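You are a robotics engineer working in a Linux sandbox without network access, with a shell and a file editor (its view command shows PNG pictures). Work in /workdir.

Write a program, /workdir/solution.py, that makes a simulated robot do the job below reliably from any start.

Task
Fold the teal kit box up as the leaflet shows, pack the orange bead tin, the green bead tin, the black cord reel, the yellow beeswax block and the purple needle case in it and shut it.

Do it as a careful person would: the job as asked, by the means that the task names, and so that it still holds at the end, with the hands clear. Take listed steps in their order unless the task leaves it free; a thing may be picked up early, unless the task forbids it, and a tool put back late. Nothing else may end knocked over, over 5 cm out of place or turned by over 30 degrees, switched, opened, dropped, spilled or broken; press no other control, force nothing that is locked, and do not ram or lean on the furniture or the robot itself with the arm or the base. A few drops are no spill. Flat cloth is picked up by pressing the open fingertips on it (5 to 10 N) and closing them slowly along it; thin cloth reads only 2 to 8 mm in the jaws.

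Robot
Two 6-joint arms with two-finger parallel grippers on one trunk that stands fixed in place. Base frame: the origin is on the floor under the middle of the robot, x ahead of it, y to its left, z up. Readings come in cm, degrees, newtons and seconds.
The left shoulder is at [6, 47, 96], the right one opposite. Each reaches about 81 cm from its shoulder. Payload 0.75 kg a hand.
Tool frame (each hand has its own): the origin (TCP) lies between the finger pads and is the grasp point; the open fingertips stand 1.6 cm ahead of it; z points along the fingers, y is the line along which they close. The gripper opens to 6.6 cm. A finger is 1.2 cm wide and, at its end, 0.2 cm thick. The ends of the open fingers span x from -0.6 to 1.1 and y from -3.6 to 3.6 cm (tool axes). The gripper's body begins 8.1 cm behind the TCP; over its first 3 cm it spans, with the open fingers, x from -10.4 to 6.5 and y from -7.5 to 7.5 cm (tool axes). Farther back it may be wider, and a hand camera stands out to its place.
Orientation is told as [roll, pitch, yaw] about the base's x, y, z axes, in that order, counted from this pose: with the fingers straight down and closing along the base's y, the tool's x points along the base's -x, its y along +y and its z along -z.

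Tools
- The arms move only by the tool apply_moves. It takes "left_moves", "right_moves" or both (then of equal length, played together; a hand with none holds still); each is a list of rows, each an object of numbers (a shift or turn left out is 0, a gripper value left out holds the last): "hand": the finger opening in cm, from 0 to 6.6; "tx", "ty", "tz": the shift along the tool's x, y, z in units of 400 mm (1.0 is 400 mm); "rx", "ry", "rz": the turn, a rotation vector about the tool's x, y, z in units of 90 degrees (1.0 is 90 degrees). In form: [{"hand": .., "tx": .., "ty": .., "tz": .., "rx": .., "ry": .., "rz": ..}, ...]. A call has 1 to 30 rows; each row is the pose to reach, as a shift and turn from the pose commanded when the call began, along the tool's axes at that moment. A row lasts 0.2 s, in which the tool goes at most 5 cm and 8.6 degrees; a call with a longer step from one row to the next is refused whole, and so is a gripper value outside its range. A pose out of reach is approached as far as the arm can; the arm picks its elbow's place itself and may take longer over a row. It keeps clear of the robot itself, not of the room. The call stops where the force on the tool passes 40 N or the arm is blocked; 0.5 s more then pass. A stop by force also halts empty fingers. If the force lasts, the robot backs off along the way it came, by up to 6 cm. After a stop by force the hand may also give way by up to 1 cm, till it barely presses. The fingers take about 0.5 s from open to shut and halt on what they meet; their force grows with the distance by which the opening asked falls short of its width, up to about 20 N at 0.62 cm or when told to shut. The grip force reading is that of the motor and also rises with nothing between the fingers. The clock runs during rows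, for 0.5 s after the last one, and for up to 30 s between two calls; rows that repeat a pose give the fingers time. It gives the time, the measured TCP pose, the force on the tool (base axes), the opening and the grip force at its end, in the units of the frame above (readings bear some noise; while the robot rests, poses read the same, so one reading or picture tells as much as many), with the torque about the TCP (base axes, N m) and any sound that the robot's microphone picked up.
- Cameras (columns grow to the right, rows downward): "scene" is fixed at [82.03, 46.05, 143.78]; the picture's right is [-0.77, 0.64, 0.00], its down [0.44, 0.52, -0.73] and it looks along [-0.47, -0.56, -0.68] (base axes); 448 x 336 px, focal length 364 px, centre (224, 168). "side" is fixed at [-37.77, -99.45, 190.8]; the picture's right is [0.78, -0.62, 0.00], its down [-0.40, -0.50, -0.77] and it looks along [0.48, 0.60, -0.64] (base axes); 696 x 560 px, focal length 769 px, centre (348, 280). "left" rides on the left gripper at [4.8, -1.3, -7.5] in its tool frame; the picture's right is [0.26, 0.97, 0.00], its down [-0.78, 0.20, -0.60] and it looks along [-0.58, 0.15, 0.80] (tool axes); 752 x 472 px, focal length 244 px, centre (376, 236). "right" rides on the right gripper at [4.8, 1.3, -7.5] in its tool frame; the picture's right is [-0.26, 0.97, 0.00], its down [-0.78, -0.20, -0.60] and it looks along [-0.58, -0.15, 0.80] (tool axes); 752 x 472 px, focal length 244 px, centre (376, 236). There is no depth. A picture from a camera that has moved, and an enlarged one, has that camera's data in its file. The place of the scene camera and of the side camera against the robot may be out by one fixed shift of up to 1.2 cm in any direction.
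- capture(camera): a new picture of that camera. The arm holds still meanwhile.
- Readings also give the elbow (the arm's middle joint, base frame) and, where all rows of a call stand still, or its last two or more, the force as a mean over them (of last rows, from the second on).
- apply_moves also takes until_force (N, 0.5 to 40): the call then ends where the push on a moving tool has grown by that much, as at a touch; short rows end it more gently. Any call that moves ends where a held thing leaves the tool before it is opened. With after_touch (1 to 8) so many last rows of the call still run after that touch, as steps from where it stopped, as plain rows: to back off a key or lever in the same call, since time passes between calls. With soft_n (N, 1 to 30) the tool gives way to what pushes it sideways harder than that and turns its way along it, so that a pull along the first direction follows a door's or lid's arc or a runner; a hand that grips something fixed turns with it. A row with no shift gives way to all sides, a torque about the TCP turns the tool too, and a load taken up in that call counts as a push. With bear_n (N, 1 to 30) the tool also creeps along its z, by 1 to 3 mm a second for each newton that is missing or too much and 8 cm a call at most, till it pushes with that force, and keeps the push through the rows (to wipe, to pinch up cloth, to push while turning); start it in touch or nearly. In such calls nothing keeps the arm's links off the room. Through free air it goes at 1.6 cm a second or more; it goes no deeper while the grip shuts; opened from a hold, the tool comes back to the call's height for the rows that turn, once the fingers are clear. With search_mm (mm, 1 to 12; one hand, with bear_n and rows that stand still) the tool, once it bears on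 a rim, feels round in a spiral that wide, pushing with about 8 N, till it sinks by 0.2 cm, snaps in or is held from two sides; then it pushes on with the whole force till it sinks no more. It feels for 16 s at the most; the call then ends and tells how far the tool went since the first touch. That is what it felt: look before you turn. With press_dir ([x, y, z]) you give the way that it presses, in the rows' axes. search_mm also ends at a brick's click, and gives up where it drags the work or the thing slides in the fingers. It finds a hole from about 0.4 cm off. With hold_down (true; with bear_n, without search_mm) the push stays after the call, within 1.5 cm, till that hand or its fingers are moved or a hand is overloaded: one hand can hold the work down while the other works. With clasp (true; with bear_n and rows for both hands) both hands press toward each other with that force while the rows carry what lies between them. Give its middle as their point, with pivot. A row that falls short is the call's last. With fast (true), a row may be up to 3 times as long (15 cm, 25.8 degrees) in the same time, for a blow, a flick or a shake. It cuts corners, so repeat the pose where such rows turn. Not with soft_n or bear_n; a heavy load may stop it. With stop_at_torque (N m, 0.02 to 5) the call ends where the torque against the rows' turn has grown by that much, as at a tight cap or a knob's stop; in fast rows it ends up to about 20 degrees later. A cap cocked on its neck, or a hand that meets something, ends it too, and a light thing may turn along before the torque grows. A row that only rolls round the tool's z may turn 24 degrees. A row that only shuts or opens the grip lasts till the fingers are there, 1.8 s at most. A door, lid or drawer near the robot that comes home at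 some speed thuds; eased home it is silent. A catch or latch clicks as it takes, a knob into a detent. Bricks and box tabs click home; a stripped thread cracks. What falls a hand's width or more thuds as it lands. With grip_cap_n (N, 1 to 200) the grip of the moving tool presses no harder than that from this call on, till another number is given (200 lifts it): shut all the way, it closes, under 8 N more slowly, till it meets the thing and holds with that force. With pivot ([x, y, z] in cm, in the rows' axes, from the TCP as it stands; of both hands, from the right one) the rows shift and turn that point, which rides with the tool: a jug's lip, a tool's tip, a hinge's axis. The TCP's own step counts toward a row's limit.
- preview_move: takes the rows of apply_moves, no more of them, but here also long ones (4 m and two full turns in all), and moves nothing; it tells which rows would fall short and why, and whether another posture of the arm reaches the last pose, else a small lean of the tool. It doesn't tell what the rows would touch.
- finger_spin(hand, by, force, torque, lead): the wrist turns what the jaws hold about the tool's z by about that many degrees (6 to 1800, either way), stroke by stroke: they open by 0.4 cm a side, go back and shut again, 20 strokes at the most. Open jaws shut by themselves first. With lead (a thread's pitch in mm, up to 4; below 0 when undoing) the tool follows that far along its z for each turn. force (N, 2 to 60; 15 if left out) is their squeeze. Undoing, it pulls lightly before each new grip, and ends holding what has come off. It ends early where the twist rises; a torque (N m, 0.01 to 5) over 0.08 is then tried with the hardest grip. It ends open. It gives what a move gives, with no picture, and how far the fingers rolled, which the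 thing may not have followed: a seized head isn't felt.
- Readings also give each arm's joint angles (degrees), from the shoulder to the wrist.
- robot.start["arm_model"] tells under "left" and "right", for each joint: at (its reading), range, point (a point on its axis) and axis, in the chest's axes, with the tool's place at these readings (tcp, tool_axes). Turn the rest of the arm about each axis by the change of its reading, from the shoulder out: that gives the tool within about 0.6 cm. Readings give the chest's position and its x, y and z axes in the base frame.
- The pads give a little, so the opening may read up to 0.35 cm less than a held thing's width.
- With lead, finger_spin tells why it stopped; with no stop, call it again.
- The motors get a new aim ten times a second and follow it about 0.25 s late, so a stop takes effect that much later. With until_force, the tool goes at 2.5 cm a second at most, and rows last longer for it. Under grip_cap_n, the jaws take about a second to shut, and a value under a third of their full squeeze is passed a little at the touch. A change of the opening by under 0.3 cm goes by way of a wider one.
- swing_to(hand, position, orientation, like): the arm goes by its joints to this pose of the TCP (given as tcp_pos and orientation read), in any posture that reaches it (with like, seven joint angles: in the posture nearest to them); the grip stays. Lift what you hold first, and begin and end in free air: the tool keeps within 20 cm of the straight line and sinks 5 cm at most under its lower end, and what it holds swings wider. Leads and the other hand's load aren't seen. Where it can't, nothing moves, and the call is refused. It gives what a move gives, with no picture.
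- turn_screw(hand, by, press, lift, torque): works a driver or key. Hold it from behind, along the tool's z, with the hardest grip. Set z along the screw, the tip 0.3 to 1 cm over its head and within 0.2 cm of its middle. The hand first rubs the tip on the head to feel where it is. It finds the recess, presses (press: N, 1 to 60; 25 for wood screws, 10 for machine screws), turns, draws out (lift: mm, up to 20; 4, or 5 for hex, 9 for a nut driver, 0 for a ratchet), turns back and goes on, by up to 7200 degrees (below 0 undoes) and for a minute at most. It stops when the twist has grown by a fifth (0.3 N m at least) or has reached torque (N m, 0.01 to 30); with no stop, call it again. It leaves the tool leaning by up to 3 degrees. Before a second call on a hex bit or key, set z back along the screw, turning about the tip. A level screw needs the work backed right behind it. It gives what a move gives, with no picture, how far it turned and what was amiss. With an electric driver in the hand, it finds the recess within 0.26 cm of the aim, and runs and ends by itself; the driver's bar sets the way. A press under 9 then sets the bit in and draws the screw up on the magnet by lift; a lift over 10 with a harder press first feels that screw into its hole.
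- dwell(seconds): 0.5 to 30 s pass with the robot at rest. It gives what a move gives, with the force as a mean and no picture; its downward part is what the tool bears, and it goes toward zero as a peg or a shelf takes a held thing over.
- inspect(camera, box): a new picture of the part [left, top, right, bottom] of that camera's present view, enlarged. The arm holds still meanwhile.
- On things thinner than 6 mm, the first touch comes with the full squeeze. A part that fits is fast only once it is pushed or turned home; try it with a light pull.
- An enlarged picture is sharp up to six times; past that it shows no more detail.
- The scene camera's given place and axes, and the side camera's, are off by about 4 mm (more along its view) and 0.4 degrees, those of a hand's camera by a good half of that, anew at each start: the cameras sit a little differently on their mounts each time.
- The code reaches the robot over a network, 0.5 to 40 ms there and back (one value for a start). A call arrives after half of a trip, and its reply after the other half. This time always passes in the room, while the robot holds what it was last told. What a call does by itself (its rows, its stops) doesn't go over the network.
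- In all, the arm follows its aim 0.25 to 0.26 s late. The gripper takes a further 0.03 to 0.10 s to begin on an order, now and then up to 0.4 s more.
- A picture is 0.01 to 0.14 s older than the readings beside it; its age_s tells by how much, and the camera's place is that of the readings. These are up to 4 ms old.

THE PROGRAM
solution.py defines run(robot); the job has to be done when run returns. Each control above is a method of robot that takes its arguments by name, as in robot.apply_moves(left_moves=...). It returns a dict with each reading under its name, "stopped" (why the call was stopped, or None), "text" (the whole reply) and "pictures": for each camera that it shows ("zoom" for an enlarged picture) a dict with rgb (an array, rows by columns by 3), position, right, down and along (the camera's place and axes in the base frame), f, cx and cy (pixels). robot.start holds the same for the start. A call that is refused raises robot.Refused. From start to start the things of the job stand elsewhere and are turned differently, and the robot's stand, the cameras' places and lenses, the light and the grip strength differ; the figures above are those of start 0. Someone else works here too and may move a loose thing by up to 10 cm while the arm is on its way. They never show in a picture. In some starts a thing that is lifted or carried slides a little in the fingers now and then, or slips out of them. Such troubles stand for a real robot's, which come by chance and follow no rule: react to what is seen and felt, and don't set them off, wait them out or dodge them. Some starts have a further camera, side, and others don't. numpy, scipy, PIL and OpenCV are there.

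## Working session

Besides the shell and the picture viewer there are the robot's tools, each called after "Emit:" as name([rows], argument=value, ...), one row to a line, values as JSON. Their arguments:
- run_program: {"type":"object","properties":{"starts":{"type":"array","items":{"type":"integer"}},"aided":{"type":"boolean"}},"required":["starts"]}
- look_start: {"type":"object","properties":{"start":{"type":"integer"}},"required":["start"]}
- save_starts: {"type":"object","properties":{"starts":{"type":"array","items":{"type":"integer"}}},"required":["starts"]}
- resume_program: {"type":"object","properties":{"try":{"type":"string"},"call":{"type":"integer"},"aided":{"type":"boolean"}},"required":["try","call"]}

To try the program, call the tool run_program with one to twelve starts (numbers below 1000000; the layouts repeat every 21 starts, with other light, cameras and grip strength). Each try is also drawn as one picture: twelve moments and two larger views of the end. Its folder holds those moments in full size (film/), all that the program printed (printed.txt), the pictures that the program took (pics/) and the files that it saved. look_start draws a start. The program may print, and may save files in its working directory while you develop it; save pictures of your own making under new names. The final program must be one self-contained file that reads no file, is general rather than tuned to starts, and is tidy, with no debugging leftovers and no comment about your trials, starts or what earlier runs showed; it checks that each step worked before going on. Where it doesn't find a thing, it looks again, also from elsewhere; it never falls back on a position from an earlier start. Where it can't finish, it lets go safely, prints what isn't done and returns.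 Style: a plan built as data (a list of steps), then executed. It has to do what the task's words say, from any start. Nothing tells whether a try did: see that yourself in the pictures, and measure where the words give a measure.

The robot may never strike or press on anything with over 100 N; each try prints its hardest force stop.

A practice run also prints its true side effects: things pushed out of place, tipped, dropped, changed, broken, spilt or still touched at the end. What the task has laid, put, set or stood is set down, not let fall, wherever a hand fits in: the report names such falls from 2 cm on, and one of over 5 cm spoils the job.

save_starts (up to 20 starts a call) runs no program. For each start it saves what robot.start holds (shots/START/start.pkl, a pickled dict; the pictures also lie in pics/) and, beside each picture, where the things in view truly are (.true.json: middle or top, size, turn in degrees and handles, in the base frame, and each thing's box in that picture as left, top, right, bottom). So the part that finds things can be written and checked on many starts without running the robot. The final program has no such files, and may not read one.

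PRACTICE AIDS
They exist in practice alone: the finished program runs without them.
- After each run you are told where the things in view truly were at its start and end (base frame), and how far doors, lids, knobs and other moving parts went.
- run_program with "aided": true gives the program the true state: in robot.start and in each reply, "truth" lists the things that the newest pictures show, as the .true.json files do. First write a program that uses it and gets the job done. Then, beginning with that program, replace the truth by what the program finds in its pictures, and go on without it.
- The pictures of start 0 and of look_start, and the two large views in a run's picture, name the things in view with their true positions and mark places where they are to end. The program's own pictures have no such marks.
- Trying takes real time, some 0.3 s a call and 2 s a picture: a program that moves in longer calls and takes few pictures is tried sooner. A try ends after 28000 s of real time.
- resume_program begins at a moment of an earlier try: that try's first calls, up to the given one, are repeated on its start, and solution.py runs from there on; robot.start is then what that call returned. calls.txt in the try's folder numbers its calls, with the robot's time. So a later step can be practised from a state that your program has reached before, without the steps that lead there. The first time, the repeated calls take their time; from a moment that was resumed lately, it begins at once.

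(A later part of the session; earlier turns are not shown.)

```bash
cd /workdir && cat dev/p2.py dev/prim.py
```

```text
import re
VERB=[]
def blockpts(xs,ys,zs): return [(x,y,z) for x in xs for y in ys for z in zs]
BODY=np.array(blockpts((-2.7,1.9),(-7.6,0,7.6),(-7.1,-9.9))+blockpts((4,6.6),(-3.3,3.3),(-6.8,-9.3))+blockpts((-11.9,-8),(-2.7,2.7),(-9.2,-13.6))+blockpts((-4.3,2.5),(-3,3),(-14,-18,-23)))
QLO=np.radians([-170,-100,5,-172,-102,-172]); QHI=np.radians([170,67,175,172,123,172])
def margin(h,poses):
    m=9.; q0=None; why=''
    for P,R,tv,*_ in poses:
        p=P-R@tv; q=ik(h,p,R,q0)
        if q is None: return -99,'reach'
        if q0 is not None and abs(q-q0).max()>2.5: return -50,'wrap'
        q0=q; X=p+BODY@R.T
        c={'joint':np.degrees(min((q-QLO).min(),(QHI-q).min()))/5,'reach':59-np.linalg.norm(p-R[:,2]*HAND-shoulder(h)),'platform':np.maximum(X[:,0]-20.5,X[:,2]-83.5).min(),'leaflet':np.maximum(65+(X[:,2]-74)*.3-X[:,0],X[:,1]-22).min(),'mat':np.maximum(np.maximum(38-X[:,0],37-X[:,1]),X[:,2]-83).min()}
        k=min(c,key=c.get)
        if c[k]<m: m,why=c[k],k
    return m,why
def flip(H,fn):
    out=[]
    for s in (1,-1): H.s=s; out.append((*margin(H.h,fn()),s))
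    m,why,H.s=max(out); print('flip',[(round(a,1),w) for a,w,_ in out])
    if m<-2: raise RuntimeError('no room')
def resync(b,h): b.cmd[h]=b.pose(h); b.qd[h]=b.qm(h); b.des[h]=b.true(h); b.dir[h]*=0; b.F[h]=np.zeros(3)
def bear(b,h,wps,n,hold=0,chunk=10,goon=False,**k):
    out=[(P-R@tv,R,g) for P,R,tv,_,g in wps]; out+=[out[-1]]*hold
    while out:
        p0,Ra=b.des[h]; pc,Rc=b.cmd[h]; off=pc-p0; D=Rc@Ra.T
        ps,out=out[:chunk],out[chunk:]
        rows=b.rows(h,[(p+off,D@R,g) for p,R,g in ps])
        r=b.note(b.r.apply_moves(**{h+'_moves':rows},bear_n=n,press_dir=f1(Rc.T@-UP,3),hold_down=True,**k),'bear')
        b.cmd[h]=(ps[-1][0]+off,D@ps[-1][1]); b.des[h]=ps[-1][:2]
        if VERB: VERB[0]()
        if r['stopped']:
            print('STOPPED',r['stopped'][:70]); resync(b,h); m=re.search(r'row (\d+)',r['stopped'])
            if not(goon and m and 'held' in r['stopped']): break
            i=int(m[1])-1; b.des[h]=ps[max(0,i-1)][:2]; out=ps[max(i,1):]+out
    return r
def rel(b,h,wps,**k):
    p0,Ra=b.des[h]; pc,Rc=b.cmd[h]; off=pc-p0; D=Rc@Ra.T
    r=b.play(h,[(P-R@tv+off,D@R,g) for P,R,tv,_,g in wps],**k); P,R,tv=wps[-1][:3]; b.des[h]=(P-R@tv,R)
    if r['stopped']: resync(b,h)
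    return r
def edge(L,th): t=np.radians(th); return np.array([L*np.cos(t)+.14*np.sin(t),.14+L*np.sin(t)-.14*np.cos(t)])
def tips(H):
    b,h=H.b,H.h; p,R=b.true(h); w=H.w(); M=np.array([H.u,UP])
    return M@(p+R@[0,H.s*w/2,TIP]-H.O),M@(p+R@[0,-H.s*w/2,TIP]-H.O)
def grip(H): return H.b.last[H.h+'_gripper_force']
def logged(b,H,names,f):
    log=[]; VERB[:]=[lambda:log.append('%s(w%.2f g%.0f)'%('/'.join('%.0f'%now(b,n) for n in names),H.w(),grip(H)))]
    r=f(); VERB[:]=[]; print(names[0],*log); return r
def leave(b,h,wide=6.6,up=8,slow=False):
    p,R=b.des[h]; w=b.last[h+'_gripper_width']; z=np.zeros(3)
    rel(b,h,[(p+UP*t*2,R,z,0,w+(wide-w)*t) for t in(.25,.5,.75,1)]+[(p+UP*(2+(up-2)*t),R,z,0,wide) for t in(.33,.67,1)])
def crack(b,h,O,u,L,names,tops=(17,30),N=26,G=15,Y=.3,w=6.3,dwell=0,over=0):
    c,B=frame(b); H=Hinge(b,h,c+B@O,B@u); t0=-4.5; L=edge(L,sum(now(b,n) for n in names))[0]; x=L+.5
    flip(H,lambda:[H.A(x-w,z,t,w) for z in(0,8) for t in (-4,15,max(tops))])
    goto(b,h,H.Bf(x+over,8,t0,w)); b.drive(h,[H.Bf(x+over,5,t0,w,g=w),H.Bf(x,1.,t0,w)]); b.drive(h,[H.Bf(x,.15,t0,w)],hold=1,step=.4)
    bear(b,h,[H.Bf(x,0,t0,w)],2,hold=2)
    for k in range(4):
        d=tips(H)[1][0]-(L-.1)
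        if d<.1: break
        d=min(d+.7,1.4) if k==0 else .5
        bear(b,h,[H.Bf(x-d*t,0,t0,w) for t in(.3,.6,1)],2,hold=2); x-=d
    f=-2.3; a=x-w; H.st('slid')
    bear(b,h,[H.Bf(x,0,t,w) for t in (-3.7,-3,-2.6)]+[H.A(a,.3,f,w)],10,hold=1)
    bear(b,h,[H.A(a,.3,f,w)],N,hold=3)
    for n,top in enumerate(tops):
        order=H.w()-(G/33 if n==0 else .62)
        for k in range(4):
            bear(b,h,[H.A(a,.3,f,w,g=order)],N,hold=2); H.st('tight')
            if grip(H)>G-4: break
            order-=max(.31,(G-grip(H))/33); f+=.3
        w=H.w()
        r=logged(b,H,names,lambda:bear(b,h,[H.A(a,zA(t),t,w-.6*(max(t,0)/32)**2) for t in np.arange(f+1.5,top+.1,1.5)],N,hold=1,chunk=7))
        if n+1==len(tops) or r['stopped']: break
        f=-1.8; wo=min(6.6,w+.3); bear(b,h,[H.A(a,zA(t),t,wo,g=wo) for t in np.linspace(top,f,int(top/5)+2)],N,hold=1,goon=True); H.st('back')
    if dwell: b.note(b.r.dwell(seconds=dwell),'dwell'); H.st('dwelt')
    leave(b,h); H.st('up')
def roll(b,h,O,u,L,names,top=140,dwell=0,th0=48):
    c,B=frame(b); H=Hinge(b,h,c+B@O,B@u); e=edge(L,sum(now(b,n) for n in names)); f=th0-90; w=3.4
    zb=max(.35,e[1]-1.9); x=e[0]-(e[1]-zb)/np.tan(np.radians(th0-5))-.2
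    flip(H,lambda:[H.Bf(x+3,6,f,w),H.Bf(e[0]+1,0,f,w)]+[held(H,t,2.5,0) for t in(48,70,90,115,top)])
    goto(b,h,H.Bf(x+3,6,f,w)); b.drive(h,[H.Bf(e[0]+1.2,1.2+zb,f,w,g=w)]); b.drive(h,[H.Bf(e[0]+.6,zb,f,w),H.Bf(x,zb,f,w)],hold=1,step=.4); H.st('scoop')
    s=max(2.2,min(L-1.1,x+.1)); b.drive(h,[H.Bf(x,zb,f,w,g=0)],hold=2); H.st('grip')
    if H.w()>.1:
        b.drive(h,[held(H,th0,s,0),held(H,top,s,0)],hold=1,ang=6); H.st('over')
        if dwell: b.note(b.r.dwell(seconds=dwell),'dwell')
        b.drive(h,[held(H,88,s,0),held(H,88,s,0,3),held(H,88,9,0)],ang=7); H.st('free')
    else: b.drive(h,[H.Bf(x+3,6,f,w,g=w)])
def carry(b,h,sx,c1,yaw1):
    c,B=frame(b); H=Hinge(b,h,c+B@[sx*8.65,0,0],B@[sx,0,0]); B1=rv([0,0,yaw1]); H1=Hinge(b,h,np.array([*c1,74.])+B1@[sx*8.65,0,0],B1@[sx,0,0])
    H.s=H1.s=min((1,-1),key=lambda s:max(abs(ik(h,K.O+UP*4,toolR(-UP,-K.u*s))[5]) for K in (H,H1)))
    goto(b,h,held(H,90,9,0)); b.drive(h,[held(H,84,7,0,4),held(H,84,2.8,0)],hold=1); b.drive(h,[held(H,84,2.8,0,0)],hold=2); H.st('grip')
    b.drive(h,[held(H,90,3,0),held(H1,90,3,0)],hold=2,ang=7); b.drive(h,[held(H1,88,2.8,0,3),held(H1,88,2.8,0),held(H1,88,9,0)]); H1.st('carried'); b.cap(h)
def ear(b,h,sx,sy,N=14,A=(2.0,-3.0),dwell=0):
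    name=('left' if sx<0 else 'right')+(' front' if sy<0 else ' back')+' ear'
    c,B=frame(b); O=c+B@[sx*8.65,sy*6.1,0]; I=B@[-sx,0,0]; Fw=B@[0,sy,0]; A=np.array(A); PA=O+I*A[0]+Fw*A[1]
    path=np.array([(-2.1,2.1),(-1.1,2.75),(.3,3.2),(1.9,2.9),(3.2,1.3),(3.6,-.6),(3.2,-1.9),A+(.55,.3)])
    t=np.r_[0,np.cumsum(np.linalg.norm(np.diff(path,axis=0),axis=1))]; tt=np.linspace(0,t[-1],200); Bs=np.c_[np.interp(tt,t,path[:,0]),np.interp(tt,t,path[:,1])]-A
    ws=np.minimum(6.6,np.linalg.norm(Bs,axis=1)); an=np.unwrap(np.arctan2(Bs[:,1],Bs[:,0])); keep=[0]
    lean=np.interp(range(200),[0,50,170,199],[-18,-18,12,12]); phi=np.interp(range(200),[0,120,199],[9,10,3])
    for i in range(200):
        if np.hypot(np.degrees(an[i]-an[keep[-1]]),lean[i]-lean[keep[-1]])>5 or abs(ws[i]-ws[keep[-1]])>.45 or i==199: keep.append(i)
    def pose(i,s,z=.3,g=None):
        u=I*np.cos(an[i])+Fw*np.sin(an[i]); lat=I*np.sin(an[i])-Fw*np.cos(an[i])
        R=rv(np.cross(u,UP)*phi[i])@rv(np.cross(UP,lat)*lean[i])@toolR(-UP,-u*s); return (PA+UP*(z+.6*abs(np.sin(np.radians(lean[i])))),R,np.array([0,s*ws[i]/2,TIP]),None,g)
    def cost(s):
        q=np.array([ik(h,PA+UP*2,pose(i,s)[1])[5] for i in keep]); return np.abs(np.unwrap(q)).max()
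    H=Hinge(b,h,O,I); flip(H,lambda:[pose(i,H.s) for i in keep]); s=H.s
    goto(b,h,pose(0,s,8)); b.drive(h,[pose(0,s,6,6.6),pose(0,s,1.5),pose(0,s)],hold=1); bear(b,h,[pose(0,s)],N,hold=3); H.st('down')
    g=6.6; rows=[]
    for i in keep[1:]:
        if abs(ws[i]-g)>.3: g=ws[i]
        rows.append(pose(i,s,.3,g))
    logged(b,H,[name,name.split()[0]+' side'],lambda:bear(b,h,rows,N,hold=2,goon=True,chunk=6))
    if dwell: b.note(b.r.dwell(seconds=dwell),'dwell')
    back=[i for i in keep if ws[i]>3.6][-1]
    rel(b,h,[pose(i,s,.3+2.5*(k+1)/len(keep[keep.index(back):]),ws[i]) for k,i in enumerate(keep[keep.index(back):][::-1])]+[pose(back,s,z) for z in(4.5,7,9)]); H.st('up')

def run(robot):
    b=Bot2(robot,DQ9); b.F={h:np.zeros(3) for h in SIDE}; b.cap('side'); frame(b); b.cap('scene'); frame(b); b.cap('left')
    try: main(b,'left')
    finally: b.save()
def view(b,P=None,rad=15,cam='scene'):
    if cam not in b.r.start['pictures']: b.r.start['pictures'][cam]=b.cap(cam)['pictures'][cam]
    b.zoom(cam,frame(b)[0] if P is None else P,rad)

def lever(b,h,O,u,a,path,names,N=18,dwell=0,f0=-3):
    """A pinned at a; path: (tilt, opening) pairs"""
    c,B=frame(b); H=Hinge(b,h,c+B@O,B@u); w=6.6
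    flip(H,lambda:[H.A(a,9,f0,w),H.A(a,0,f0,w)]+[H.A(a,.3,*p) for p in path])
    goto(b,h,H.A(a,10,f0,w)); b.drive(h,[H.A(a,1.5,f0,w,g=w)]); b.drive(h,[H.A(a,.5,f0,w)],hold=1,step=.5); bear(b,h,[H.A(a,.3,f0,w)],N,hold=3); H.st('down')
    rows=[]; g=w; p0=np.array([f0,w])
    for p in path:
        n=int(max(abs(p[0]-p0[0])/2.5,abs(p[1]-p0[1])/.16,1))
        for t in np.arange(1,n+1)/n:
            f,o=p0+(p-p0)*t
            if abs(o-g)>.305: g=o
            rows.append(H.A(a,zA(f),f,o,g=g))
        p0=np.array(p)
    logged(b,H,names,lambda:bear(b,h,rows,N,hold=1,chunk=4,goon=True)); H.st('end')
    if dwell: b.note(b.r.dwell(seconds=dwell),'dwell')
    f=path[-1][0]; bear(b,h,[H.A(a,zA(t),t,o,g=o) for t,o in zip(np.linspace(f,f*.4,6),np.linspace(g+.4,6.6,6))],N,goon=True)
    leave(b,h,up=10); H.st('up')
def outer(chain,th):
    """outer corner of the free edge, and the last panel's direction"""
    p=np.array([0,.14]); t=0
    for L,share in chain: t+=np.radians(th*share); d=np.array([np.cos(t),np.sin(t)]); p=p+L*d
    return p+.14*np.array([d[1],-d[0]]),d
def strokepath(chain,a,rest,goal,cap=40,squeeze=.25,inset=1.2):
    A=np.array([a,.35]); E,_=outer(chain,rest); f=-2.; v=E-A; d0=v@[np.sin(np.radians(2)),1]; out=[]
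    for th in np.arange(rest,goal+1,2.):
        E,d=outer(chain,th); v=E-A
        if th<cap+85:
            f=min(cap,np.degrees(np.arctan2(v[1],v[0])-np.arcsin(min(1,d0/np.linalg.norm(v))))) if f<cap else cap
            t=np.radians(f); w=v@[np.cos(t),np.sin(t)]-.087*(v@[-np.sin(t),np.cos(t)])
        else:
            v=E-d*inset-A; f=np.clip(np.degrees(np.arctan2(v[1],v[0])),5,cap); t=np.radians(f); n=np.array([d[1],-d[0]]); w=((E-A)@n)/(n@[np.cos(t),np.sin(t)])
        out.append((f,max(0,w-squeeze)))
    return out
def stroke(b,h,O,u,chain,names,goal,amax=9,N=22,dwell=0,cap=40,rest=None,**k):
    if rest is None: rest=sum(now(b,n) for n in names)-2
    a=max(outer(chain,rest)[0][0]-6.35,-amax); path=strokepath(chain,a,rest,goal,cap,**k)
    c,B=frame(b); H=Hinge(b,h,c+B@O,B@u); w=6.6; f0=-2
    flip(H,lambda:[H.A(a,9,f0,w),H.A(a,0,f0,w)]+[H.A(a,.3,*p) for p in path[::4]])
    goto(b,h,H.A(a,10,f0,w)); b.drive(h,[H.A(a,1.5,f0,w,g=w)]); b.drive(h,[H.A(a,.5,f0,w)],hold=1,step=.5); bear(b,h,[H.A(a,.3,f0,w)],N,hold=4); H.st('down a=%.1f'%a)
    g=w; rows=[]; p0=(f0,w)
    for f,o in path:
        n=int(np.ceil(max(abs(f-p0[0])/2.5,abs(o-p0[1])/.2,.1)))
        for t in np.arange(1,n+1)/n:
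            ff,oo=p0[0]+(f-p0[0])*t,p0[1]+(o-p0[1])*t
            if g-oo>.15: g=max(0,min(g-.31,oo))
            rows.append(H.A(a,zA(ff),ff,oo+.2,g=g))
        p0=(f,o)
    logged(b,H,names,lambda:bear(b,h,rows,N,hold=2,chunk=6,goon=True)); H.st('end')
    if dwell: b.note(b.r.dwell(seconds=dwell),'dwell')
    o=np.linspace(g+.5,6.6,int((6.6-g)/.5)+3); bear(b,h,[H.A(a,zA(t),t,x,g=min(x,6.6)) for t,x in zip(np.linspace(f,min(f,12),len(o)),o)],N,goon=True,chunk=30)
    leave(b,h,up=10); H.st('up')
TOP=[(.65,.7),(4.15,.3)]
def strokepath(chain,a,rest,goal,cap=42,squeeze=.25,inset=1.2):
    A=np.array([a,.35]); E,_=outer(chain,rest); v=E-A; d0=v@[np.sin(np.radians(2)),1]; out=[]
    for th in np.arange(rest,goal+1,2.):
        E,d=outer(chain,th); v=E-A; f=np.degrees(np.arctan2(v[1],v[0])-np.arcsin(min(1,d0/np.linalg.norm(v))))
        f=min(cap,max(f,np.interp(th,[rest,115],[-2,cap])))
        if th>115: f=np.clip(np.degrees(np.arctan2(*(v-d*inset)[::-1])),5,cap)
        t=np.radians(f); e=np.array([np.cos(t),np.sin(t)]); n=np.array([d[1],-d[0]]); w=v@e-.087*(v@[-e[1],e[0]])
        if th>f+70: w=max(w,(v@n)/(n@e))
        out.append((f,max(0,w-squeeze)))
    return out
def pinch(b,h,O,u,chain,names,top=140,dwell=0,th0=None,deep=2.2):
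    rest=sum(now(b,n) for n in names); c,B=frame(b); H=Hinge(b,h,c+B@O,B@u); e,_=outer(chain,rest)
    th0=th0 or min(90,max(68,rest+35)); f=th0-90; w=4.; t0=np.radians(th0)
    zb=max(.3,e[1]-deep*np.sin(t0)); d=(e[1]-zb)/np.sin(t0); x=e[0]-(e[1]-zb)/np.tan(t0-np.radians(5))-.2
    def at(th,lag,g=None):
        E,_=outer(chain,th-lag); t=np.radians(th); P=E-d*np.array([np.cos(t),np.sin(t)])+[0,.2]
        return H.Bf(P[0],P[1],th-90,.3+d*np.tan(np.radians(lag)),g=g)
    flip(H,lambda:[H.Bf(x+2,8,f,w),H.Bf(e[0]+1,0,f,w)]+[at(t,0) for t in np.linspace(th0,top,5)])
    goto(b,h,H.Bf(e[0]+2,e[1]+6,f,w)); b.drive(h,[H.Bf(e[0]+1,1.2+zb,f,w,g=w)]); b.drive(h,[H.Bf(e[0]+.6,zb,f,w),H.Bf(x,zb,f,w)],hold=1,step=.4); H.st('scoop d=%.1f'%d)
    wc=.3+d*np.tan(np.radians(th0-rest)); b.drive(h,[H.Bf(x,zb,f,(w+wc)/2,g=(w+wc)/2),H.Bf(x,zb,f,wc,g=wc),H.Bf(x,zb+.2,f,wc,g=0)],hold=1); H.st('grip')
    lag=lambda:min(th0-rest,np.degrees(np.arctan(max(0,H.w()-.3)/d)))
    for th in np.linspace(th0,top,4):
        if H.w()<.1: break
        b.drive(h,[at(th,lag()*.7)],ang=6); H.st('%.0f'%th)
    if dwell: b.note(b.r.dwell(seconds=dwell),'dwell')
    end=max(th0,.58*top); t=np.radians(end); p=at(end,0); b.drive(h,[p,at(end,0,3.5),(p[0]+(H.u*np.cos(t)+UP*np.sin(t))*5+UP*2,*p[1:])],ang=7); H.st('free')
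def defl(b,h,P,R,tv,F):
    q=ik(h,P-R@tv,R,b.qd[h]); _,_,O,Z=chain(h,q); tau=np.array([Z[j]@np.cross(P-O[j],F) for j in range(6)])/100
    return fk(h,q-b.dq[h]-sag(h,q)+tau/KJ)
def defl2(b,h,P,R,tv,F,F1):
    p,Q=defl(b,h,P,R,tv,F); p1,Q1=defl(b,h,P,R,tv,F1)
    return p+UP*((p1+Q1@tv)[2]-(p+Q@tv)[2]),Q
def bear(b,h,wps,n,hold=0,chunk=10,goon=False,pull=np.zeros(3),**k):
    out=list(wps)+[wps[-1]]*hold; F1=-UP*n+pull
    while out:
        p0,Ra=b.des[h]; pc,Rc=b.cmd[h]; tv0=getattr(b,'tv',out[0][2]); F0=b.F[h]
        pd,Rd=defl2(b,h,p0+Ra@tv0,Ra,tv0,F0,F1); off=pc-pd; D=Rc@Rd.T
        ps,out=out[:chunk],out[chunk:]; qs=[]
        for i,(P,R,tv,_,g) in enumerate(ps):
            F=F0+(F1-F0)*min(1,(i+1)/min(3,len(ps))); p,Rq=defl2(b,h,P,R,tv,F,F1); qs.append((p+off,D@Rq,g))
        opt=dict(bear_n=n,press_dir=f1(Rc.T@-UP,3),hold_down=True) if n else {}
        r=b.note(b.r.apply_moves(**{h+'_moves':b.rows(h,qs)},**opt,**k),'bear')
        b.cmd[h]=qs[-1][:2]; b.des[h]=(P-R@tv,R); b.tv=tv; b.F[h]=F1; b.qd[h]=ik(h,*b.des[h],b.qd[h])
        if VERB: VERB[0]()
        if r['stopped']:
            print('STOPPED',r['stopped'][:70]); resync(b,h); m=re.search(r'row (\d+)',r['stopped'])
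            if not(goon and m and 'held' in r['stopped']): break
            i=int(m[1])-1; P,R,tv=ps[max(0,i-1)][:3]; b.des[h]=(P-R@tv,R); out=ps[max(i,1):]+out
    return r
def leave(b,h,wide=6.6,up=8,slow=False):
    p,R=b.des[h]; w=b.last[h+'_gripper_width']; tv=b.tv; p=p+R@tv
    bear(b,h,[(p+UP*t*2,R,tv,0,w+(wide-w)*t) for t in(.25,.5,.75,1)]+[(p+UP*(2+(up-2)*t),R,tv,0,wide) for t in(.33,.67,1)],0)
def stroke(b,h,O,u,chain,names,goal,amax=9,N=22,dwell=0,cap=40,rest=None,over=0,pull=3,**k):
    if rest is None: rest=sum(now(b,n) for n in names)-2
    a=max(outer(chain,rest)[0][0]-6.35,-amax); path=strokepath(chain,a,rest,goal,cap,**k)
    c,B=frame(b); H=Hinge(b,h,c+B@O,B@u); w=6.6; f0=-2; pull=-H.u*pull
    flip(H,lambda:[H.A(a,9,f0,w),H.A(a,0,f0,w)]+[H.A(a,.3,*p) for p in path[::4]])
    goto(b,h,H.A(a+over,10,f0,w)); b.drive(h,[H.A(a+over,5,f0,w,g=w),H.A(a,1.5,f0,w)]); b.drive(h,[H.A(a,.5,f0,w)],hold=1,step=.5); bear(b,h,[H.A(a,.3,f0,w)],N,hold=4); H.st('down a=%.1f'%a)
    g=w; log=[]; i=0
    while i<len(path):
        am=tips(H)[0][0]; real=strokepath(chain,am,rest,goal,cap,**k); rows=[]
        for j in range(i,min(len(path),i+5)):
            f=path[j][0]; o=np.interp(f,*np.array(real).T) if f<min(cap,real[-1][0])-.1 else real[j][1]
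            if g-o>.15: g=max(0,min(g-.31,o))
            rows.append(H.A(a,zA(f),f,o+.2,g=g))
        i+=5; r=bear(b,h,rows,N,goon=True,pull=pull); log.append('%s(a%.2f w%.2f/%.2f g%.0f)'%('/'.join('%.0f'%now(b,n) for n in names),tips(H)[0][0],H.w(),g,grip(H)))
    print(*log); H.st('end')
    if dwell: b.note(b.r.dwell(seconds=dwell),'dwell')
    o=np.linspace(g+.5,6.6,int((6.6-g)/.5)+4); bear(b,h,[H.A(a,zA(t),t,x,g=min(x,6.6)) for t,x in zip(np.linspace(f,min(f,12),len(o)),o)],N,goon=True,chunk=30)
    leave(b,h,up=10); H.st('up')
def wallpt(a1,a2,a3,r,off=.14):
    t=np.radians(np.cumsum([a1,a2,a3])); D=np.c_[np.cos(t),np.sin(t)]
    return np.array([0,.14])+np.array([4.3,.65,r])@D+off*np.array([D[2,1],-D[2,0]])
def rollover(b,h,top=140,r=2.7,F=8,drag=1.):
    c,B=frame(b); H=Hinge(b,h,c+B@[0,-6.4,0],B@[0,-1,0]); A0=np.array([now(b,n) for n in('front wall','wall top','inner wall')]); th=A0.sum()
    A1=A0+(top-th)*np.array([.35,.55,.1]); A2=A0+(174-th)*np.array([.42,.5,.08]); f=th-90; Z=np.array([0,0,TIP])
    mid=lambda A,r,g=None,F=0:(H.P(*wallpt(*A,r,0)),H.R(A.sum()-90),Z,-UP*F,g)
    flip(H,lambda:[mid(A0,9),mid(A0,r),mid(A1,r),H.A(0,1.5,0,1)])
    goto(b,h,mid(A0,9)); b.drive(h,[mid(A0,7,3.5),mid(A0,r)],hold=1); b.drive(h,[mid(A0,r,0)],hold=2); H.st('grip')
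    b.drive(h,[mid(A1,r,F=2)],hold=1); H.st('turned'); P=wallpt(*A1,r); P2=wallpt(*A2,r)-[drag*.6,0]; f=top-90
    b.drive(h,[H.Bf(*P,f,.6,4,.6),H.Bf(*P,f-4,1.4,5,1.4),H.Bf(*(P*.8+P2*.2),f-12,2.4,5,2.4),H.Bf(*(P*.6+P2*.4),f-22,2.8,6,2.8)]); H.st('opened')
    b.drive(h,[H.Bf(*P2,3,2.8,F)],hold=1); H.st('level')
    b.drive(h,[H.Bf(*P2,3,w,F,w) for w in(2.1,1.4,.7,0)],hold=1); H.st('shut')
    b.drive(h,[H.A(*P2,5,w,F,w) for w in np.arange(.6,4.9,.6)],hold=1); H.st('swapped')
    for a3,w in((20,4.2),(35,3.5),(50,2.9),(65,2.1),(80,1.3)):
        P=wallpt(90,90,a3,r)-[drag,0]; b.drive(h,[H.A(*P,0,w,F*np.cos(np.radians(a3))+2,w)],hold=1,step=.5); H.st('down%d'%a3)
    b.drive(h,[H.A(*(wallpt(90,90,90,r)-[drag,0]),0,.9,2,0)],hold=3); H.st('squeeze'); print(b.last['text'][-300:])
    b.drive(h,[H.A(*(wallpt(90,90,90,r)-[drag,0]),0,.9,0,4)],hold=1); b.drive(h,[H.A(-1.8,10,0,.9)]); H.st('up')
def rollover(b,h,top=143,r=2.3,F=8,drag=1.5):
    c,B=frame(b); H=Hinge(b,h,c+B@[0,-6.4,0],B@[0,-1,0]); A0=np.array([now(b,n) for n in('front wall','wall top','inner wall')]); th=A0.sum()
    A1=A0+(top-th)*np.array([.3,.6,.1]); A2=np.array([84,86,10]); Z=np.array([0,0,TIP])
    mid=lambda A,r,g=None,F=0:(H.P(*wallpt(*A,r,0)),H.R(A.sum()-90),Z,-UP*F,g)
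    flip(H,lambda:[mid(A0,9),mid(A0,r),mid(A1,r),H.A(0,1.5,0,1)])
    goto(b,h,mid(A0,9)); b.drive(h,[mid(A0,7,3.5),mid(A0,r)],hold=1); b.drive(h,[mid(A0,r,0)],hold=2); H.st('grip')
    b.drive(h,[mid(A1,r,F=2)],hold=1); H.st('turned'); P=wallpt(*A1,r); P2=wallpt(*A2,r)-[drag,0]; f=top-90
    L=lambda t:P+(P2-P)*[t,t*t]
    b.drive(h,[H.Bf(*L(.1),f,.6,3,.6),H.Bf(*L(.2),f-4,1.4,4,1.4),H.Bf(*L(.35),f-12,2.4,4,2.4),H.Bf(*L(.5),f-22,2.8,5,2.8)]); H.st('opened')
    b.drive(h,[H.Bf(*L(.75),10,2.8,6)]); H.st('more')
    b.drive(h,[H.Bf(*P2,-12,2.8,F)],hold=1); H.st('level')
    b.drive(h,[H.Bf(*P2,-12,w,F,w) for w in(2.1,1.4,.7,0)],hold=1); H.st('shut')
    b.drive(h,[H.A(*P2,30,0,F)]); H.st('rolled'); b.drive(h,[H.A(*P2,30,w,F,w) for w in np.arange(.4,5.3,.6)],hold=1); H.st('swapped')
    for a3,w in((20,4.6),(35,3.9),(50,3.1),(65,2.2),(80,1.3)):
        P=wallpt(90,90,a3,r)-[drag,0]; b.drive(h,[H.A(*P,10 if a3==20 else 0,w,F*np.cos(np.radians(a3))+1,w)],hold=1,step=.5); H.st('down%d'%a3)
    b.drive(h,[H.A(*(wallpt(90,90,90,r)-[drag,0]),0,.9,2,0)],hold=3); H.st('squeeze')
    b.drive(h,[H.A(*(wallpt(90,90,90,r)-[drag,0]),0,.9,0,4)],hold=1); b.drive(h,[H.A(-1.8,10,0,.9)]); H.st('up')
def carry(b,h,at,u,path):
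    c,B=frame(b); Hs=[Hinge(b,h,c+B@at,B@u,flip=False)]+[Hinge(b,h,np.array([x,y,74.])+rv([0,0,yaw])@at,rv([0,0,yaw])@u,flip=False) for x,y,yaw in path]
    def poses(s):
        for K in Hs: K.s=s
        return [held(K,90,3,0) for K in Hs]
    s=max((1,-1),key=lambda s:margin(h,poses(s))[0]); print('carry',margin(h,poses(s))); H,H1=Hs[0],Hs[-1]
    goto(b,h,held(H,90,9,0)); b.drive(h,[held(H,90,7,0,3),held(H,90,2.8,0)],hold=1); b.drive(h,[held(H,90,2.8,0,0)],hold=2); H.st('grip')
    b.drive(h,poses(s),hold=2,ang=7); b.drive(h,[held(H1,90,2.8,0,3),held(H1,90,2.8,0),held(H1,90,9,0)]); H1.st('carried'); b.cap(h); print(angs(b.last))
bear0=bear
def bear(b,h,wps,n,**k):
    out=[]; p0,Ra=b.des[h]
    for P,R,tv,F,g in wps:
        P0=p0+Ra@tv; w=Rot.from_matrix(Ra.T@R).as_rotvec(); m=int(max(1,np.ceil(np.degrees(np.linalg.norm(w))/6.5),np.ceil(np.linalg.norm(P-P0)/3.2)))
        out+=[(P0+(P-P0)*i/m,Ra@Rot.from_rotvec(w*i/m).as_matrix(),tv,F,g) for i in range(1,m+1)]; p0,Ra=P-R@tv,R
    return bear0(b,h,out,n,**k)
def pin(b,lean=22,F=12):
    c,B=frame(b); h='right'; Z=np.array([0,0,TIP]); z=B@[0,np.sin(np.radians(lean)),-np.cos(np.radians(lean))]
    R=max((toolR(z,B@[s,0,0]) for s in(1,-1)),key=lambda R:R[2,0]); P=c+B@[-8.65,-2.7,2.4]
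    print('pin',margin(h,[(P-z*9,R,Z),(P,R,Z)]),f1(np.degrees(ik(h,P-R@Z,R)),0))
    goto(b,h,(P-z*7+UP*3,R,Z)); b.drive(h,[(P-z*5,R,Z,None,3),(P,R,Z,None,3)],hold=1); b.drive(h,[(P,R,Z,None,0)],hold=2); b.drive(h,[(P,R,Z,-UP*F,0)],hold=1)
    print('pinned',b.last['right_gripper_width'],b.last['right_contact_force'],angs(b.last)); b.pinned=(P,R,Z,z)
def unpin(b):
    P,R,Z,z=b.pinned; h='right'
    b.drive(h,[(P,R,Z,None,0),(P,R,Z,None,1.4),(P,R,Z,None,1.4),(P-z*4,R,Z,None,None),(P-z*5-z*[1,1,0]*30,R,Z,None,None)]); print('unpinned',angs(b.last))
def lidtip(phi,r=9.5):
    t=np.radians(phi)
    if phi<=90: return np.array([16.2*np.cos(t)-.3*np.sin(np.radians(90-phi))+.14,16.2*np.sin(t)-2.2])
    t-=np.pi/2; return np.array([-r*np.sin(t)+.14*np.cos(t),4.5+r*np.cos(t)+.14*np.sin(t)])
def ear2(b,h,sx,sy,N=14,A=(1.7,-4.0),dwell=15):
    name=('left' if sx<0 else 'right')+(' front' if sy<0 else ' back')+' ear'
    c,B=frame(b); O=c+B@[sx*8.65,sy*6.1,0]; I=B@[-sx,0,0]; Fw=B@[0,sy,0]; A=np.array(A); PA=O+I*A[0]+Fw*A[1]
    path=np.array([(3.3,2.2),(3.7,.6),(3.7,-1),(3.2,-2.6),A+(.5,.25)])
    t=np.r_[0,np.cumsum(np.linalg.norm(np.diff(path,axis=0),axis=1))]; tt=np.linspace(0,t[-1],200); Bs=np.c_[np.interp(tt,t,path[:,0]),np.interp(tt,t,path[:,1])]-A
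    ws=np.minimum(6.6,np.linalg.norm(Bs,axis=1)); an=np.unwrap(np.arctan2(Bs[:,1],Bs[:,0])); keep=[0]
    lean=np.interp(range(200),[0,199],[12,20]); phi=np.interp(range(200),[0,150,199],[10,8,-4])
    for i in range(200):
        if np.hypot(np.degrees(an[i]-an[keep[-1]]),lean[i]-lean[keep[-1]])>5 or abs(ws[i]-ws[keep[-1]])>.45 or i==199: keep.append(i)
    def pose(i,s,z=.3,g=None):
        u=I*np.cos(an[i])+Fw*np.sin(an[i]); lat=I*np.sin(an[i])-Fw*np.cos(an[i])
        R=rv(np.cross(u,UP)*phi[i])@rv(np.cross(UP,lat)*lean[i])@toolR(-UP,-u*s); return (PA+UP*(z+.6*abs(np.sin(np.radians(lean[i])))),R,np.array([0,s*ws[i]/2,TIP]),None,g)
    H=Hinge(b,h,O,I); flip(H,lambda:[pose(i,H.s) for i in keep]); s=H.s
    goto(b,h,pose(0,s,8)); b.drive(h,[pose(0,s,6,6.6),pose(0,s,1.5),pose(0,s)],hold=1); bear(b,h,[pose(0,s)],N,hold=3); H.st('down')
    g=6.6; rows=[]
    for i in keep[1:]:
        if abs(ws[i]-g)>.3: g=ws[i]
        rows.append(pose(i,s,.3,g))
    logged(b,H,[name,name.split()[0]+' side'],lambda:bear(b,h,rows,N,hold=2,goon=True,chunk=6))
    if dwell: b.note(b.r.dwell(seconds=dwell),'dwell')
    bear(b,h,[pose(i,s,.3,ws[i]) for i in keep[::-1]],N,goon=True,chunk=30); leave(b,h); H.st('up'); b.cap(h)
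def hold(b,lean=42,F=16,x=-1.5,w=3.5):
    c,B=frame(b); h='right'; Z=np.array([-.6,0,TIP]); z=B@[0,np.sin(np.radians(lean)),-np.cos(np.radians(lean))]
    R=max((toolR(z,B@[s,0,0]) for s in(1,-1)),key=lambda R:R[2,0]); P=c+B@[x,-5.85,4.6]
    print('hold',margin(h,[(P+UP*4,R,Z),(P,R,Z)]),f1(np.degrees(ik(h,P-R@Z,R)),0))
    goto(b,h,(P-z*3+UP*3,R,Z)); b.drive(h,[(P+UP*1.5,R,Z,None,w)]); b.drive(h,[(P+UP*.3,R,Z,None,w)],step=.4,hold=1); b.drive(h,[(P,R,Z,-UP*F,w)],hold=2)
    b.pinned=(P,R,Z,z); held_at(b)
def held_at(b):
    c,B=frame(b); p,R=b.true('right'); print('  right tip',f1(B.T@(p+R@b.pinned[2]-c)),b.last['right_contact_force'],angs(b.last))
def unhold(b):
    P,R,Z,z=b.pinned; h='right'
    b.drive(h,[(P+UP*.6,R,Z,None,None),(P+UP*1.5-z*[1,1,0]*8,R,Z,None,None),(P+UP*4-z*[1,1,0]*22,R,Z,None,None)]); print('unpinned',angs(b.last))
def hold(b,lean=42,F=16,at=(-1.5,-5.85,4.6),w=3.5):
    c,B=frame(b); h='right'; Z=np.array([-.6,0,TIP]); z=B@[0,np.sin(np.radians(lean)),-np.cos(np.radians(lean))]
    R=max((toolR(z,B@[s,0,0]) for s in(1,-1)),key=lambda R:R[2,0]); P=c+B@at
    print('hold',margin(h,[(P+UP*4,R,Z),(P,R,Z)]),f1(np.degrees(ik(h,P-R@Z,R)),0))
    goto(b,h,(P-z*3+UP*(7.6-at[2]),R,Z)); b.drive(h,[(P+UP*1.5,R,Z,None,w)]); b.drive(h,[(P+UP*.3,R,Z,None,w)],step=.4,hold=1); b.drive(h,[(P,R,Z,-UP*F,w)],hold=2)
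    b.pinned=(P,R,Z,z); held_at(b)
def unhold(b):
    P,R,Z,z=b.pinned; h='right'; up=UP*(78.6-P[2])
    b.drive(h,[(P+UP*.6,R,Z,None,None),(P+UP*.6+up-z*[1,1,0]*up[2],R,Z,None,None),(P+UP*1.5+up-z*[1,1,0]*8,R,Z,None,None),(P+UP*4+up-z*[1,1,0]*22,R,Z,None,None)]); print('unpinned',angs(b.last))
OFF={'left':np.zeros(3),'right':np.zeros(3)}
def servo(b,h,wps,n=3,tol=.12,**k):
    sh=lambda w:(w[0]+OFF[h],*w[1:])
    b.drive(h,[sh(w) for w in wps],hold=1,**k); w=wps[-1]
    for i in range(n):
        p,R=b.true(h); e=w[0]-(p+R@w[2])
        if np.linalg.norm(e)<tol: break
        OFF[h]=np.clip(OFF[h]+.8*e,-1.5,1.5); b.drive(h,[sh(w)],hold=1)
zA=lambda phi:.28+.2*np.sin(np.radians(max(phi,0)))
LASTT={}
def frame(b):
    LASTT.update(truth(b.last)); return boxframe(LASTT)
def now(b,name):
    LASTT.update(truth(b.last)); return LASTT.get(name,{}).get('now',0.)
def goto(b,h,w):
    p,R,tv=w[:3]; b.jump(h,p-R@tv,R)
    if hasattr(b,'F'): b.F[h]=np.zeros(3)
def drag(b,h,at,c1,yaw1,press=7):
    c,B=frame(b); B1=rv([0,0,yaw1]); c1=np.array([*c1,74.]); P=c+B@[*at,0]; P1=c1+B1@[*at,0]; turn=B1@B.T
    cands=[B@toolR(-UP,[np.cos(a),np.sin(a),0]) for a in np.arange(4)*np.pi/2]
    R=min(cands,key=lambda R:max(abs(ik(h,P+UP*2,R)[5]),abs(ik(h,P1+UP*2,turn@R)[5])))
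    tv=np.array([0,0,TIP]); goto(b,h,(P+UP*8,R,tv))
    b.drive(h,[(P+UP*1.5,R,tv,None,5),(P+UP*.5,R,tv,None,None),(P+UP*.28,R,tv,-UP*press,None),(P1+UP*.28,turn@R,tv,-UP*press,None)],hold=1,step=2)
    b.drive(h,[(P1+UP*.4,turn@R,tv,None,None),(P1+UP*9,turn@R,tv,None,None)]); b.cap(h); print('drag',c1,yaw1,angs(b.last))
def ratchet(b,H,L,name,a=-1.2,press=8,top=22,goal=35,t0=-3):
    h=H.h; w=min(6.6,L-a+.45)
    goto(b,h,H.A(a,8,t0,w)); b.cap(h)
    b.drive(h,[H.A(a,1.5,t0,w,g=w),H.A(a,.5,t0,w),H.A(a,.28,t0,w,press)],hold=1); out=[]
    wc=w-.6
    for k in range(6):
        b.drive(h,[H.A(a,.28,t0,wc,press,0)],hold=2,grip_cap_n=9); w1=H.w()
        out.append('[%.0f F%.0f w%.2f'%(now(b,name),b.last[h+'_contact_force'][2],w1))
        if k==0: w0=w1
        if now(b,name)>goal: break
        b.drive(h,[H.A(a,zA(f),f,w1,press,w1-.36) for f in np.arange(t0,top+1,2.5)],grip_cap_n=200)
        out.append('%.0f g%.0f w%.2f]'%(now(b,name),b.last[h+'_gripper_force'],H.w()))
        wo=min(6.6,w1+.5)
        b.drive(h,[H.A(a,zA(top),top,wo,press,wo)]*2+[H.A(a,.28,t0,wo,press)],ang=7)
        wc=min(w1,L*np.cos(np.radians(now(b,name)))-a)
    print(name,*out)
    b.drive(h,[H.A(a,.28,0,w1+.6,press,w1+.6),H.A(a,.5,0,w1+.6),H.A(a,6,0,w1+.6)],grip_cap_n=200); H.st('up')
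def held(H,th,s,w,g=None,f=0):
    t=np.radians(th); return (H.P(s*np.cos(t),.14+s*np.sin(t)),H.R(th-90),np.array([0,0,TIP]),-UP*f,g)
def upright(b,H,name,th0=70,over=106,s=1.5):
    h=H.h
    b.drive(h,[held(H,th0,6.5,5.6,5.6),held(H,th0,s,5.6)],hold=1); H.st('around')
    b.drive(h,[held(H,th0,s,0,0)],hold=2); H.st('grip')
    b.drive(h,[held(H,over,s,0)],hold=1,ang=4); H.st('over')
    b.drive(h,[held(H,over,s,0,3.0),held(H,92,s,0),held(H,92,7,0)]); H.st('up')
def fold(b,h,O,u,L,name,**k):
    c,B=frame(b); H=Hinge(b,h,c+B@O,B@u); ratchet(b,H,L,name,**k)
    c,B=frame(b); H.O=c+B@O
    if now(b,name)>25: upright(b,H,name)
```

```bash
cd /workdir && cat dev/e27.py dev/e29.py dev/e51.py dev/e52.py; cat dev/mot1.py
```

```text
def main(b,h):
    FW=['front wall']; O=[0,-6.4,0]; u=[0,-1,0]; ch=[(4.42,1)]
    crack(b,h,O,u,4.45,FW,tops=(26,),over=1.3); b.cap(h)
    stroke(b,h,O,u,ch,FW,66,over=1); b.cap(h)
    stroke(b,h,O,u,ch,FW,90,dwell=30); b.cap(h); view(b)
def main(b,h):
    c,B=frame(b); H=Hinge(b,h,c+B@[0,-6.4,0],B@[0,-1,0]); p,R=b.true(h); H.s=1 if R[:,1]@H.u<0 else -1
    H.st('start'); A,Bt=tips(H); b.tv=np.array([0,0,TIP]); Z=b.tv
    P=H.P(*((A+Bt)/2)); T=lambda f,dz:(P+UP*dz,H.R(f),Z,None,0)
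    for f,dz in((-5,.5),(-10,.7),(-16,.8),(-8,.6),(0,.3),(8,.1),(0,.1)):
        bear(b,h,[T(f,dz)],0,hold=1); H.st('%d'%f)
    bear(b,h,[(*T(0,.3)[:4],4)],0,hold=2); leave(b,h,wide=4); H.st('up'); b.cap(h); view(b)
MUTE[:]='LS RS LF RF FW WT IW LB RB LW RW'.split()
def main(b,h):
    c,B=frame(b); lean=54; Zr=np.array([-.6,0,TIP]); z=B@[0,np.sin(np.radians(lean)),-np.cos(np.radians(lean))]
    R=max((toolR(z,B@[s,0,0]) for s in(1,-1)),key=lambda R:R[2,0]); P=c+B@[5.8,-6.3,4.45]
    goto(b,'right',(P-z*3+UP*3,R,Zr)); servo(b,'right',[(P+UP*.8,R,Zr,None,3.5)],n=4,tol=.08); b.drive('right',[(P+OFF['right'],R,Zr,-UP*12,3.5)],hold=2); b.pinned=(P,R,Zr,z); held_at(b)
    c,B=frame(b); H=Hinge(b,h,c+B@[-3,6.4,0],B@[0,1,0]); Z=np.array([0,0,TIP]); S=2.2
    d=lambda a:np.array([np.cos(np.radians(a)),np.sin(np.radians(a))]); FL=50
    def flap(phi,th,s,g=None): return (H.P(*(np.array([0,.14])+16.15*d(phi)+s*d(th))),H.R(th-90),Z,None,g)
    def push(phi,dx=0,dz=0):
        t=np.radians(phi); x,zz=lidtip(phi,11.8-S) if phi>90 else (16.25*np.cos(t)-.1,16.2*np.sin(t)-np.interp(phi,[35,75],[4.,S]))
        return H.Bf(x+dx,max(.6,zz)+dz,np.interp(phi,[100,130],[0,-24]),6.4,g=6.4)
    def ridge(lam,fl,s=S,sb=S,back=0):
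        K=np.array([back,4.5])+11.8*d(90+lam)
        Bp=K-sb*d(90+lam)+.14*d(lam); A=K+s*d(90+lam+fl)+.14*d(lam+fl); v=Bp-A; w=np.linalg.norm(v)
        return (H.P(*(A+Bp)/2),H.R(np.degrees(np.arctan2(v[1],v[0]))),Z,None,w)
    def st(tag):
        b.cap('side'); A,Bt=tips(H); print(tag,f1(A+[6.4,0],1),f1(Bt+[6.4,0],1),f1((B.T@b.last[h+'_contact_force']),0),H.w(),grip(H),angs(b.last))
    flip(H,lambda:[flap(25,78,8),flap(60,110,1.5),flap(90,138,1.5)]+[push(p) for p in range(40,140,20)])
    goto(b,h,flap(25,78,9)); b.drive(h,[flap(25,78,6,4),flap(25,78,1.3,4)],hold=1); b.drive(h,[flap(25,78,1.3,0)],hold=2)
    b.drive(h,[flap(p,np.interp(p,[25,92],[78,138]),1.5) for p in np.linspace(25,92,16)],hold=1)
    b.drive(h,[flap(p,np.interp(p,[25,92],[78,138]),1.5) for p in np.linspace(92,48,10)]+[flap(48,99,1.5,4),flap(48,99,1.5,4),flap(48,99,7,4)]); st('free')
    b.drive(h,[push(34,dx=3,dz=12),push(34,dx=2)])
    b.drive(h,[push(p) for p in range(34,131,4)],hold=1); st(130)
    for k in((44,FL),(47,70),(49,90),(51,106,2.1,2.2,.2),(60,108,2.1,2.5,.4),(68,106,2.1,3,.4),(74,104,2.,3.3,.4),(79,98,1.4,3.6,.4)):
        servo(b,h,[ridge(*k)],n=1,tol=.2); st('%d/%d'%k[:2])
    x,zz=tips(H)[1]; w=H.w()+.8
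    b.drive(h,[H.Bf(x,zz,5,w,1,w),H.Bf(x,zz-.3,-8,w,1,w)],hold=1); st('opened')
    b.drive(h,[H.Bf(x,5.,-8,w,4),H.Bf(x,4.5,-8,w,9)],hold=2); st('press'); b.note(b.r.dwell(seconds=8),'dwell')
    b.drive(h,[H.Bf(x,4.6,-8,w),H.Bf(x,5.6,-8,w)],hold=2); st('up1'); b.drive(h,[H.Bf(x,17,-5,w)],hold=1); st('up')
    b.drive('right',[(P+UP*2,R,Zr,None,3.5),(P+UP*3-z*5,R,Zr,None,3.5)]); b.note(b.r.dwell(seconds=10),'dwell'); st('later'); b.cap(h)
MUTE[:]='LS RS LF RF FW WT IW LB RB RW LW'.split()
def main(b,h):
    c,B=frame(b); H=Hinge(b,h,c+B@[-3,0,0],B@[0,1,0],flip=True)
    def st(tag):
        b.cap('side'); A,Bt=tips(H); T=truth(b.last); print(tag,f1(A,1),f1(Bt,1),f1((B.T@b.last[h+'_contact_force']),0),H.w(),grip(H),f1((B.T@(np.array(T['lid']['centre'])-c))[1:],1),angs(b.last))
    x,z=-1.4,6.9; w=3.6
    for dx,dz,t in((0,-.6,19),(-.1,-1.0,18),(-.4,-1.4,10),(-.7,-1.8,2),(-.9,-2.1,-6)): servo(b,h,[H.Bf(x+dx,z+dz,t,w)],n=1,tol=.25); st('B')
    x-=.9; b.drive(h,[H.Bf(x+OFF[h]@H.u,4.5+OFF[h][2],-6,w,5)],hold=2); st('press')
    b.note(b.r.dwell(seconds=5),'dwell')
    servo(b,h,[H.Bf(x,5.8,-6,w)]); st('up1'); b.drive(h,[H.Bf(x,17,-5,w)],hold=1); st('up')
    p,R=b.true('right'); b.jump('right',p+UP*3-R[:,2]*3,R); b.note(b.r.dwell(seconds=10),'dwell'); st('later'); b.cap(h); b.cap('scene'); print(angs(b.last))
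TIP=1.69
def unit(v): v=np.asarray(v,float); return v/np.linalg.norm(v)
UP=np.array([0,0,1.])
def drive(s,h,wps,hold=0,step=2.5,ang=5,**k):
    """wps: (point, R, tipv, F, g): interpolated in the point that rides at tipv"""
    if not hasattr(s,'F'): s.F={a:np.zeros(3) for a in SIDE}
    ps=[]; p0,Ra=s.des[h]; Fa=s.F[h]
    for w in wps:
        P,Rb,tv,Fb,g=w[:5]; Fb=np.zeros(3) if Fb is None else np.array(Fb,float); P0=p0+Ra@tv
        rot=Rot.from_matrix(Ra.T@Rb).as_rotvec()
        n=int(max(1,np.ceil(np.linalg.norm(P-P0)/step),np.ceil(np.degrees(np.linalg.norm(rot))/ang),np.ceil(np.linalg.norm(Fb-Fa)/6)))
        for i in range(1,n+1):
            t=i/n; R=Ra@Rot.from_rotvec(rot*t).as_matrix(); p=P0+(P-P0)*t; F=Fa+(Fb-Fa)*t
            q=ik(h,p-R@tv,R,s.qd[h]); s.dir[h]=np.clip(s.dir[h]+wrap(q-s.qd[h])/np.radians(.15),-1,1); s.qd[h]=q
            _,_,O,Z=chain(h,q); tau=np.array([Z[j]@np.cross(p-O[j],F) for j in range(6)])/100
            if np.linalg.norm(F)>1: s.dir[h][1:3]=np.clip(tau[1:3]/.6,-1,1)
            ps.append((*fk(h,q-s.dq[h]+FRIC*s.dir[h]-sag(h,q)+tau/KJ),g))
        p0,Ra,Fa=P-Rb@tv,Rb,Fb
    s.des[h]=(p0,Ra); s.F[h]=Fa
    r=s.play(h,ps+[ps[-1]]*hold,**k)
    if r['stopped']: s.cmd[h]=s.pose(h); s.qd[h]=s.qm(h); s.des[h]=s.true(h); s.dir[h]*=0; s.F[h]=np.zeros(3)
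    return r
Bot2.drive=drive
class Hinge:
    def __init__(s,b,h,O,u,flip=None):
        s.b,s.h,s.O,s.u=b,h,np.array(O,float),unit(u); s.v=np.cross(s.u,UP); s.s=1
        if flip is None:
            q=ik(h,s.O+UP*2,s.R(0)); flip=abs(q[5])>np.pi/2
        if flip: s.s=-1
    def R(s,phi): return rv(s.v*phi)@toolR(-UP,-s.u*s.s)
    def P(s,a,z): return s.O+s.u*a+UP*z
    def A(s,a,z,phi,w,f=0,g=None): return (s.P(a,z),s.R(phi),np.array([0,s.s*w/2,TIP]),-UP*f,g)
    def Bf(s,a,z,phi,w,f=0,g=None): return (s.P(a,z),s.R(phi),np.array([0,-s.s*w/2,TIP]),-UP*f,g)
    def st(s,tag=''):
        b,h=s.b,s.h; p,R=b.true(h); w=b.last[h+'_gripper_width']; M=np.array([s.u,UP])
        A=M@(p+R@[0,s.s*w/2,TIP]-s.O); Bt=M@(p+R@[0,-s.s*w/2,TIP]-s.O); F=M@b.last[h+'_contact_force']
        snd=[l for l in b.last['text'].split('\n') if 'sound' in l or 'hear' in l]
        print(b.n,tag,'A',f1(A),'B',f1(Bt),'F',f1(F,0),'w',w,b.last[h+'_gripper_force'],angs(b.last),*snd)
    def w(s): return s.b.last[s.h+'_gripper_width']
```

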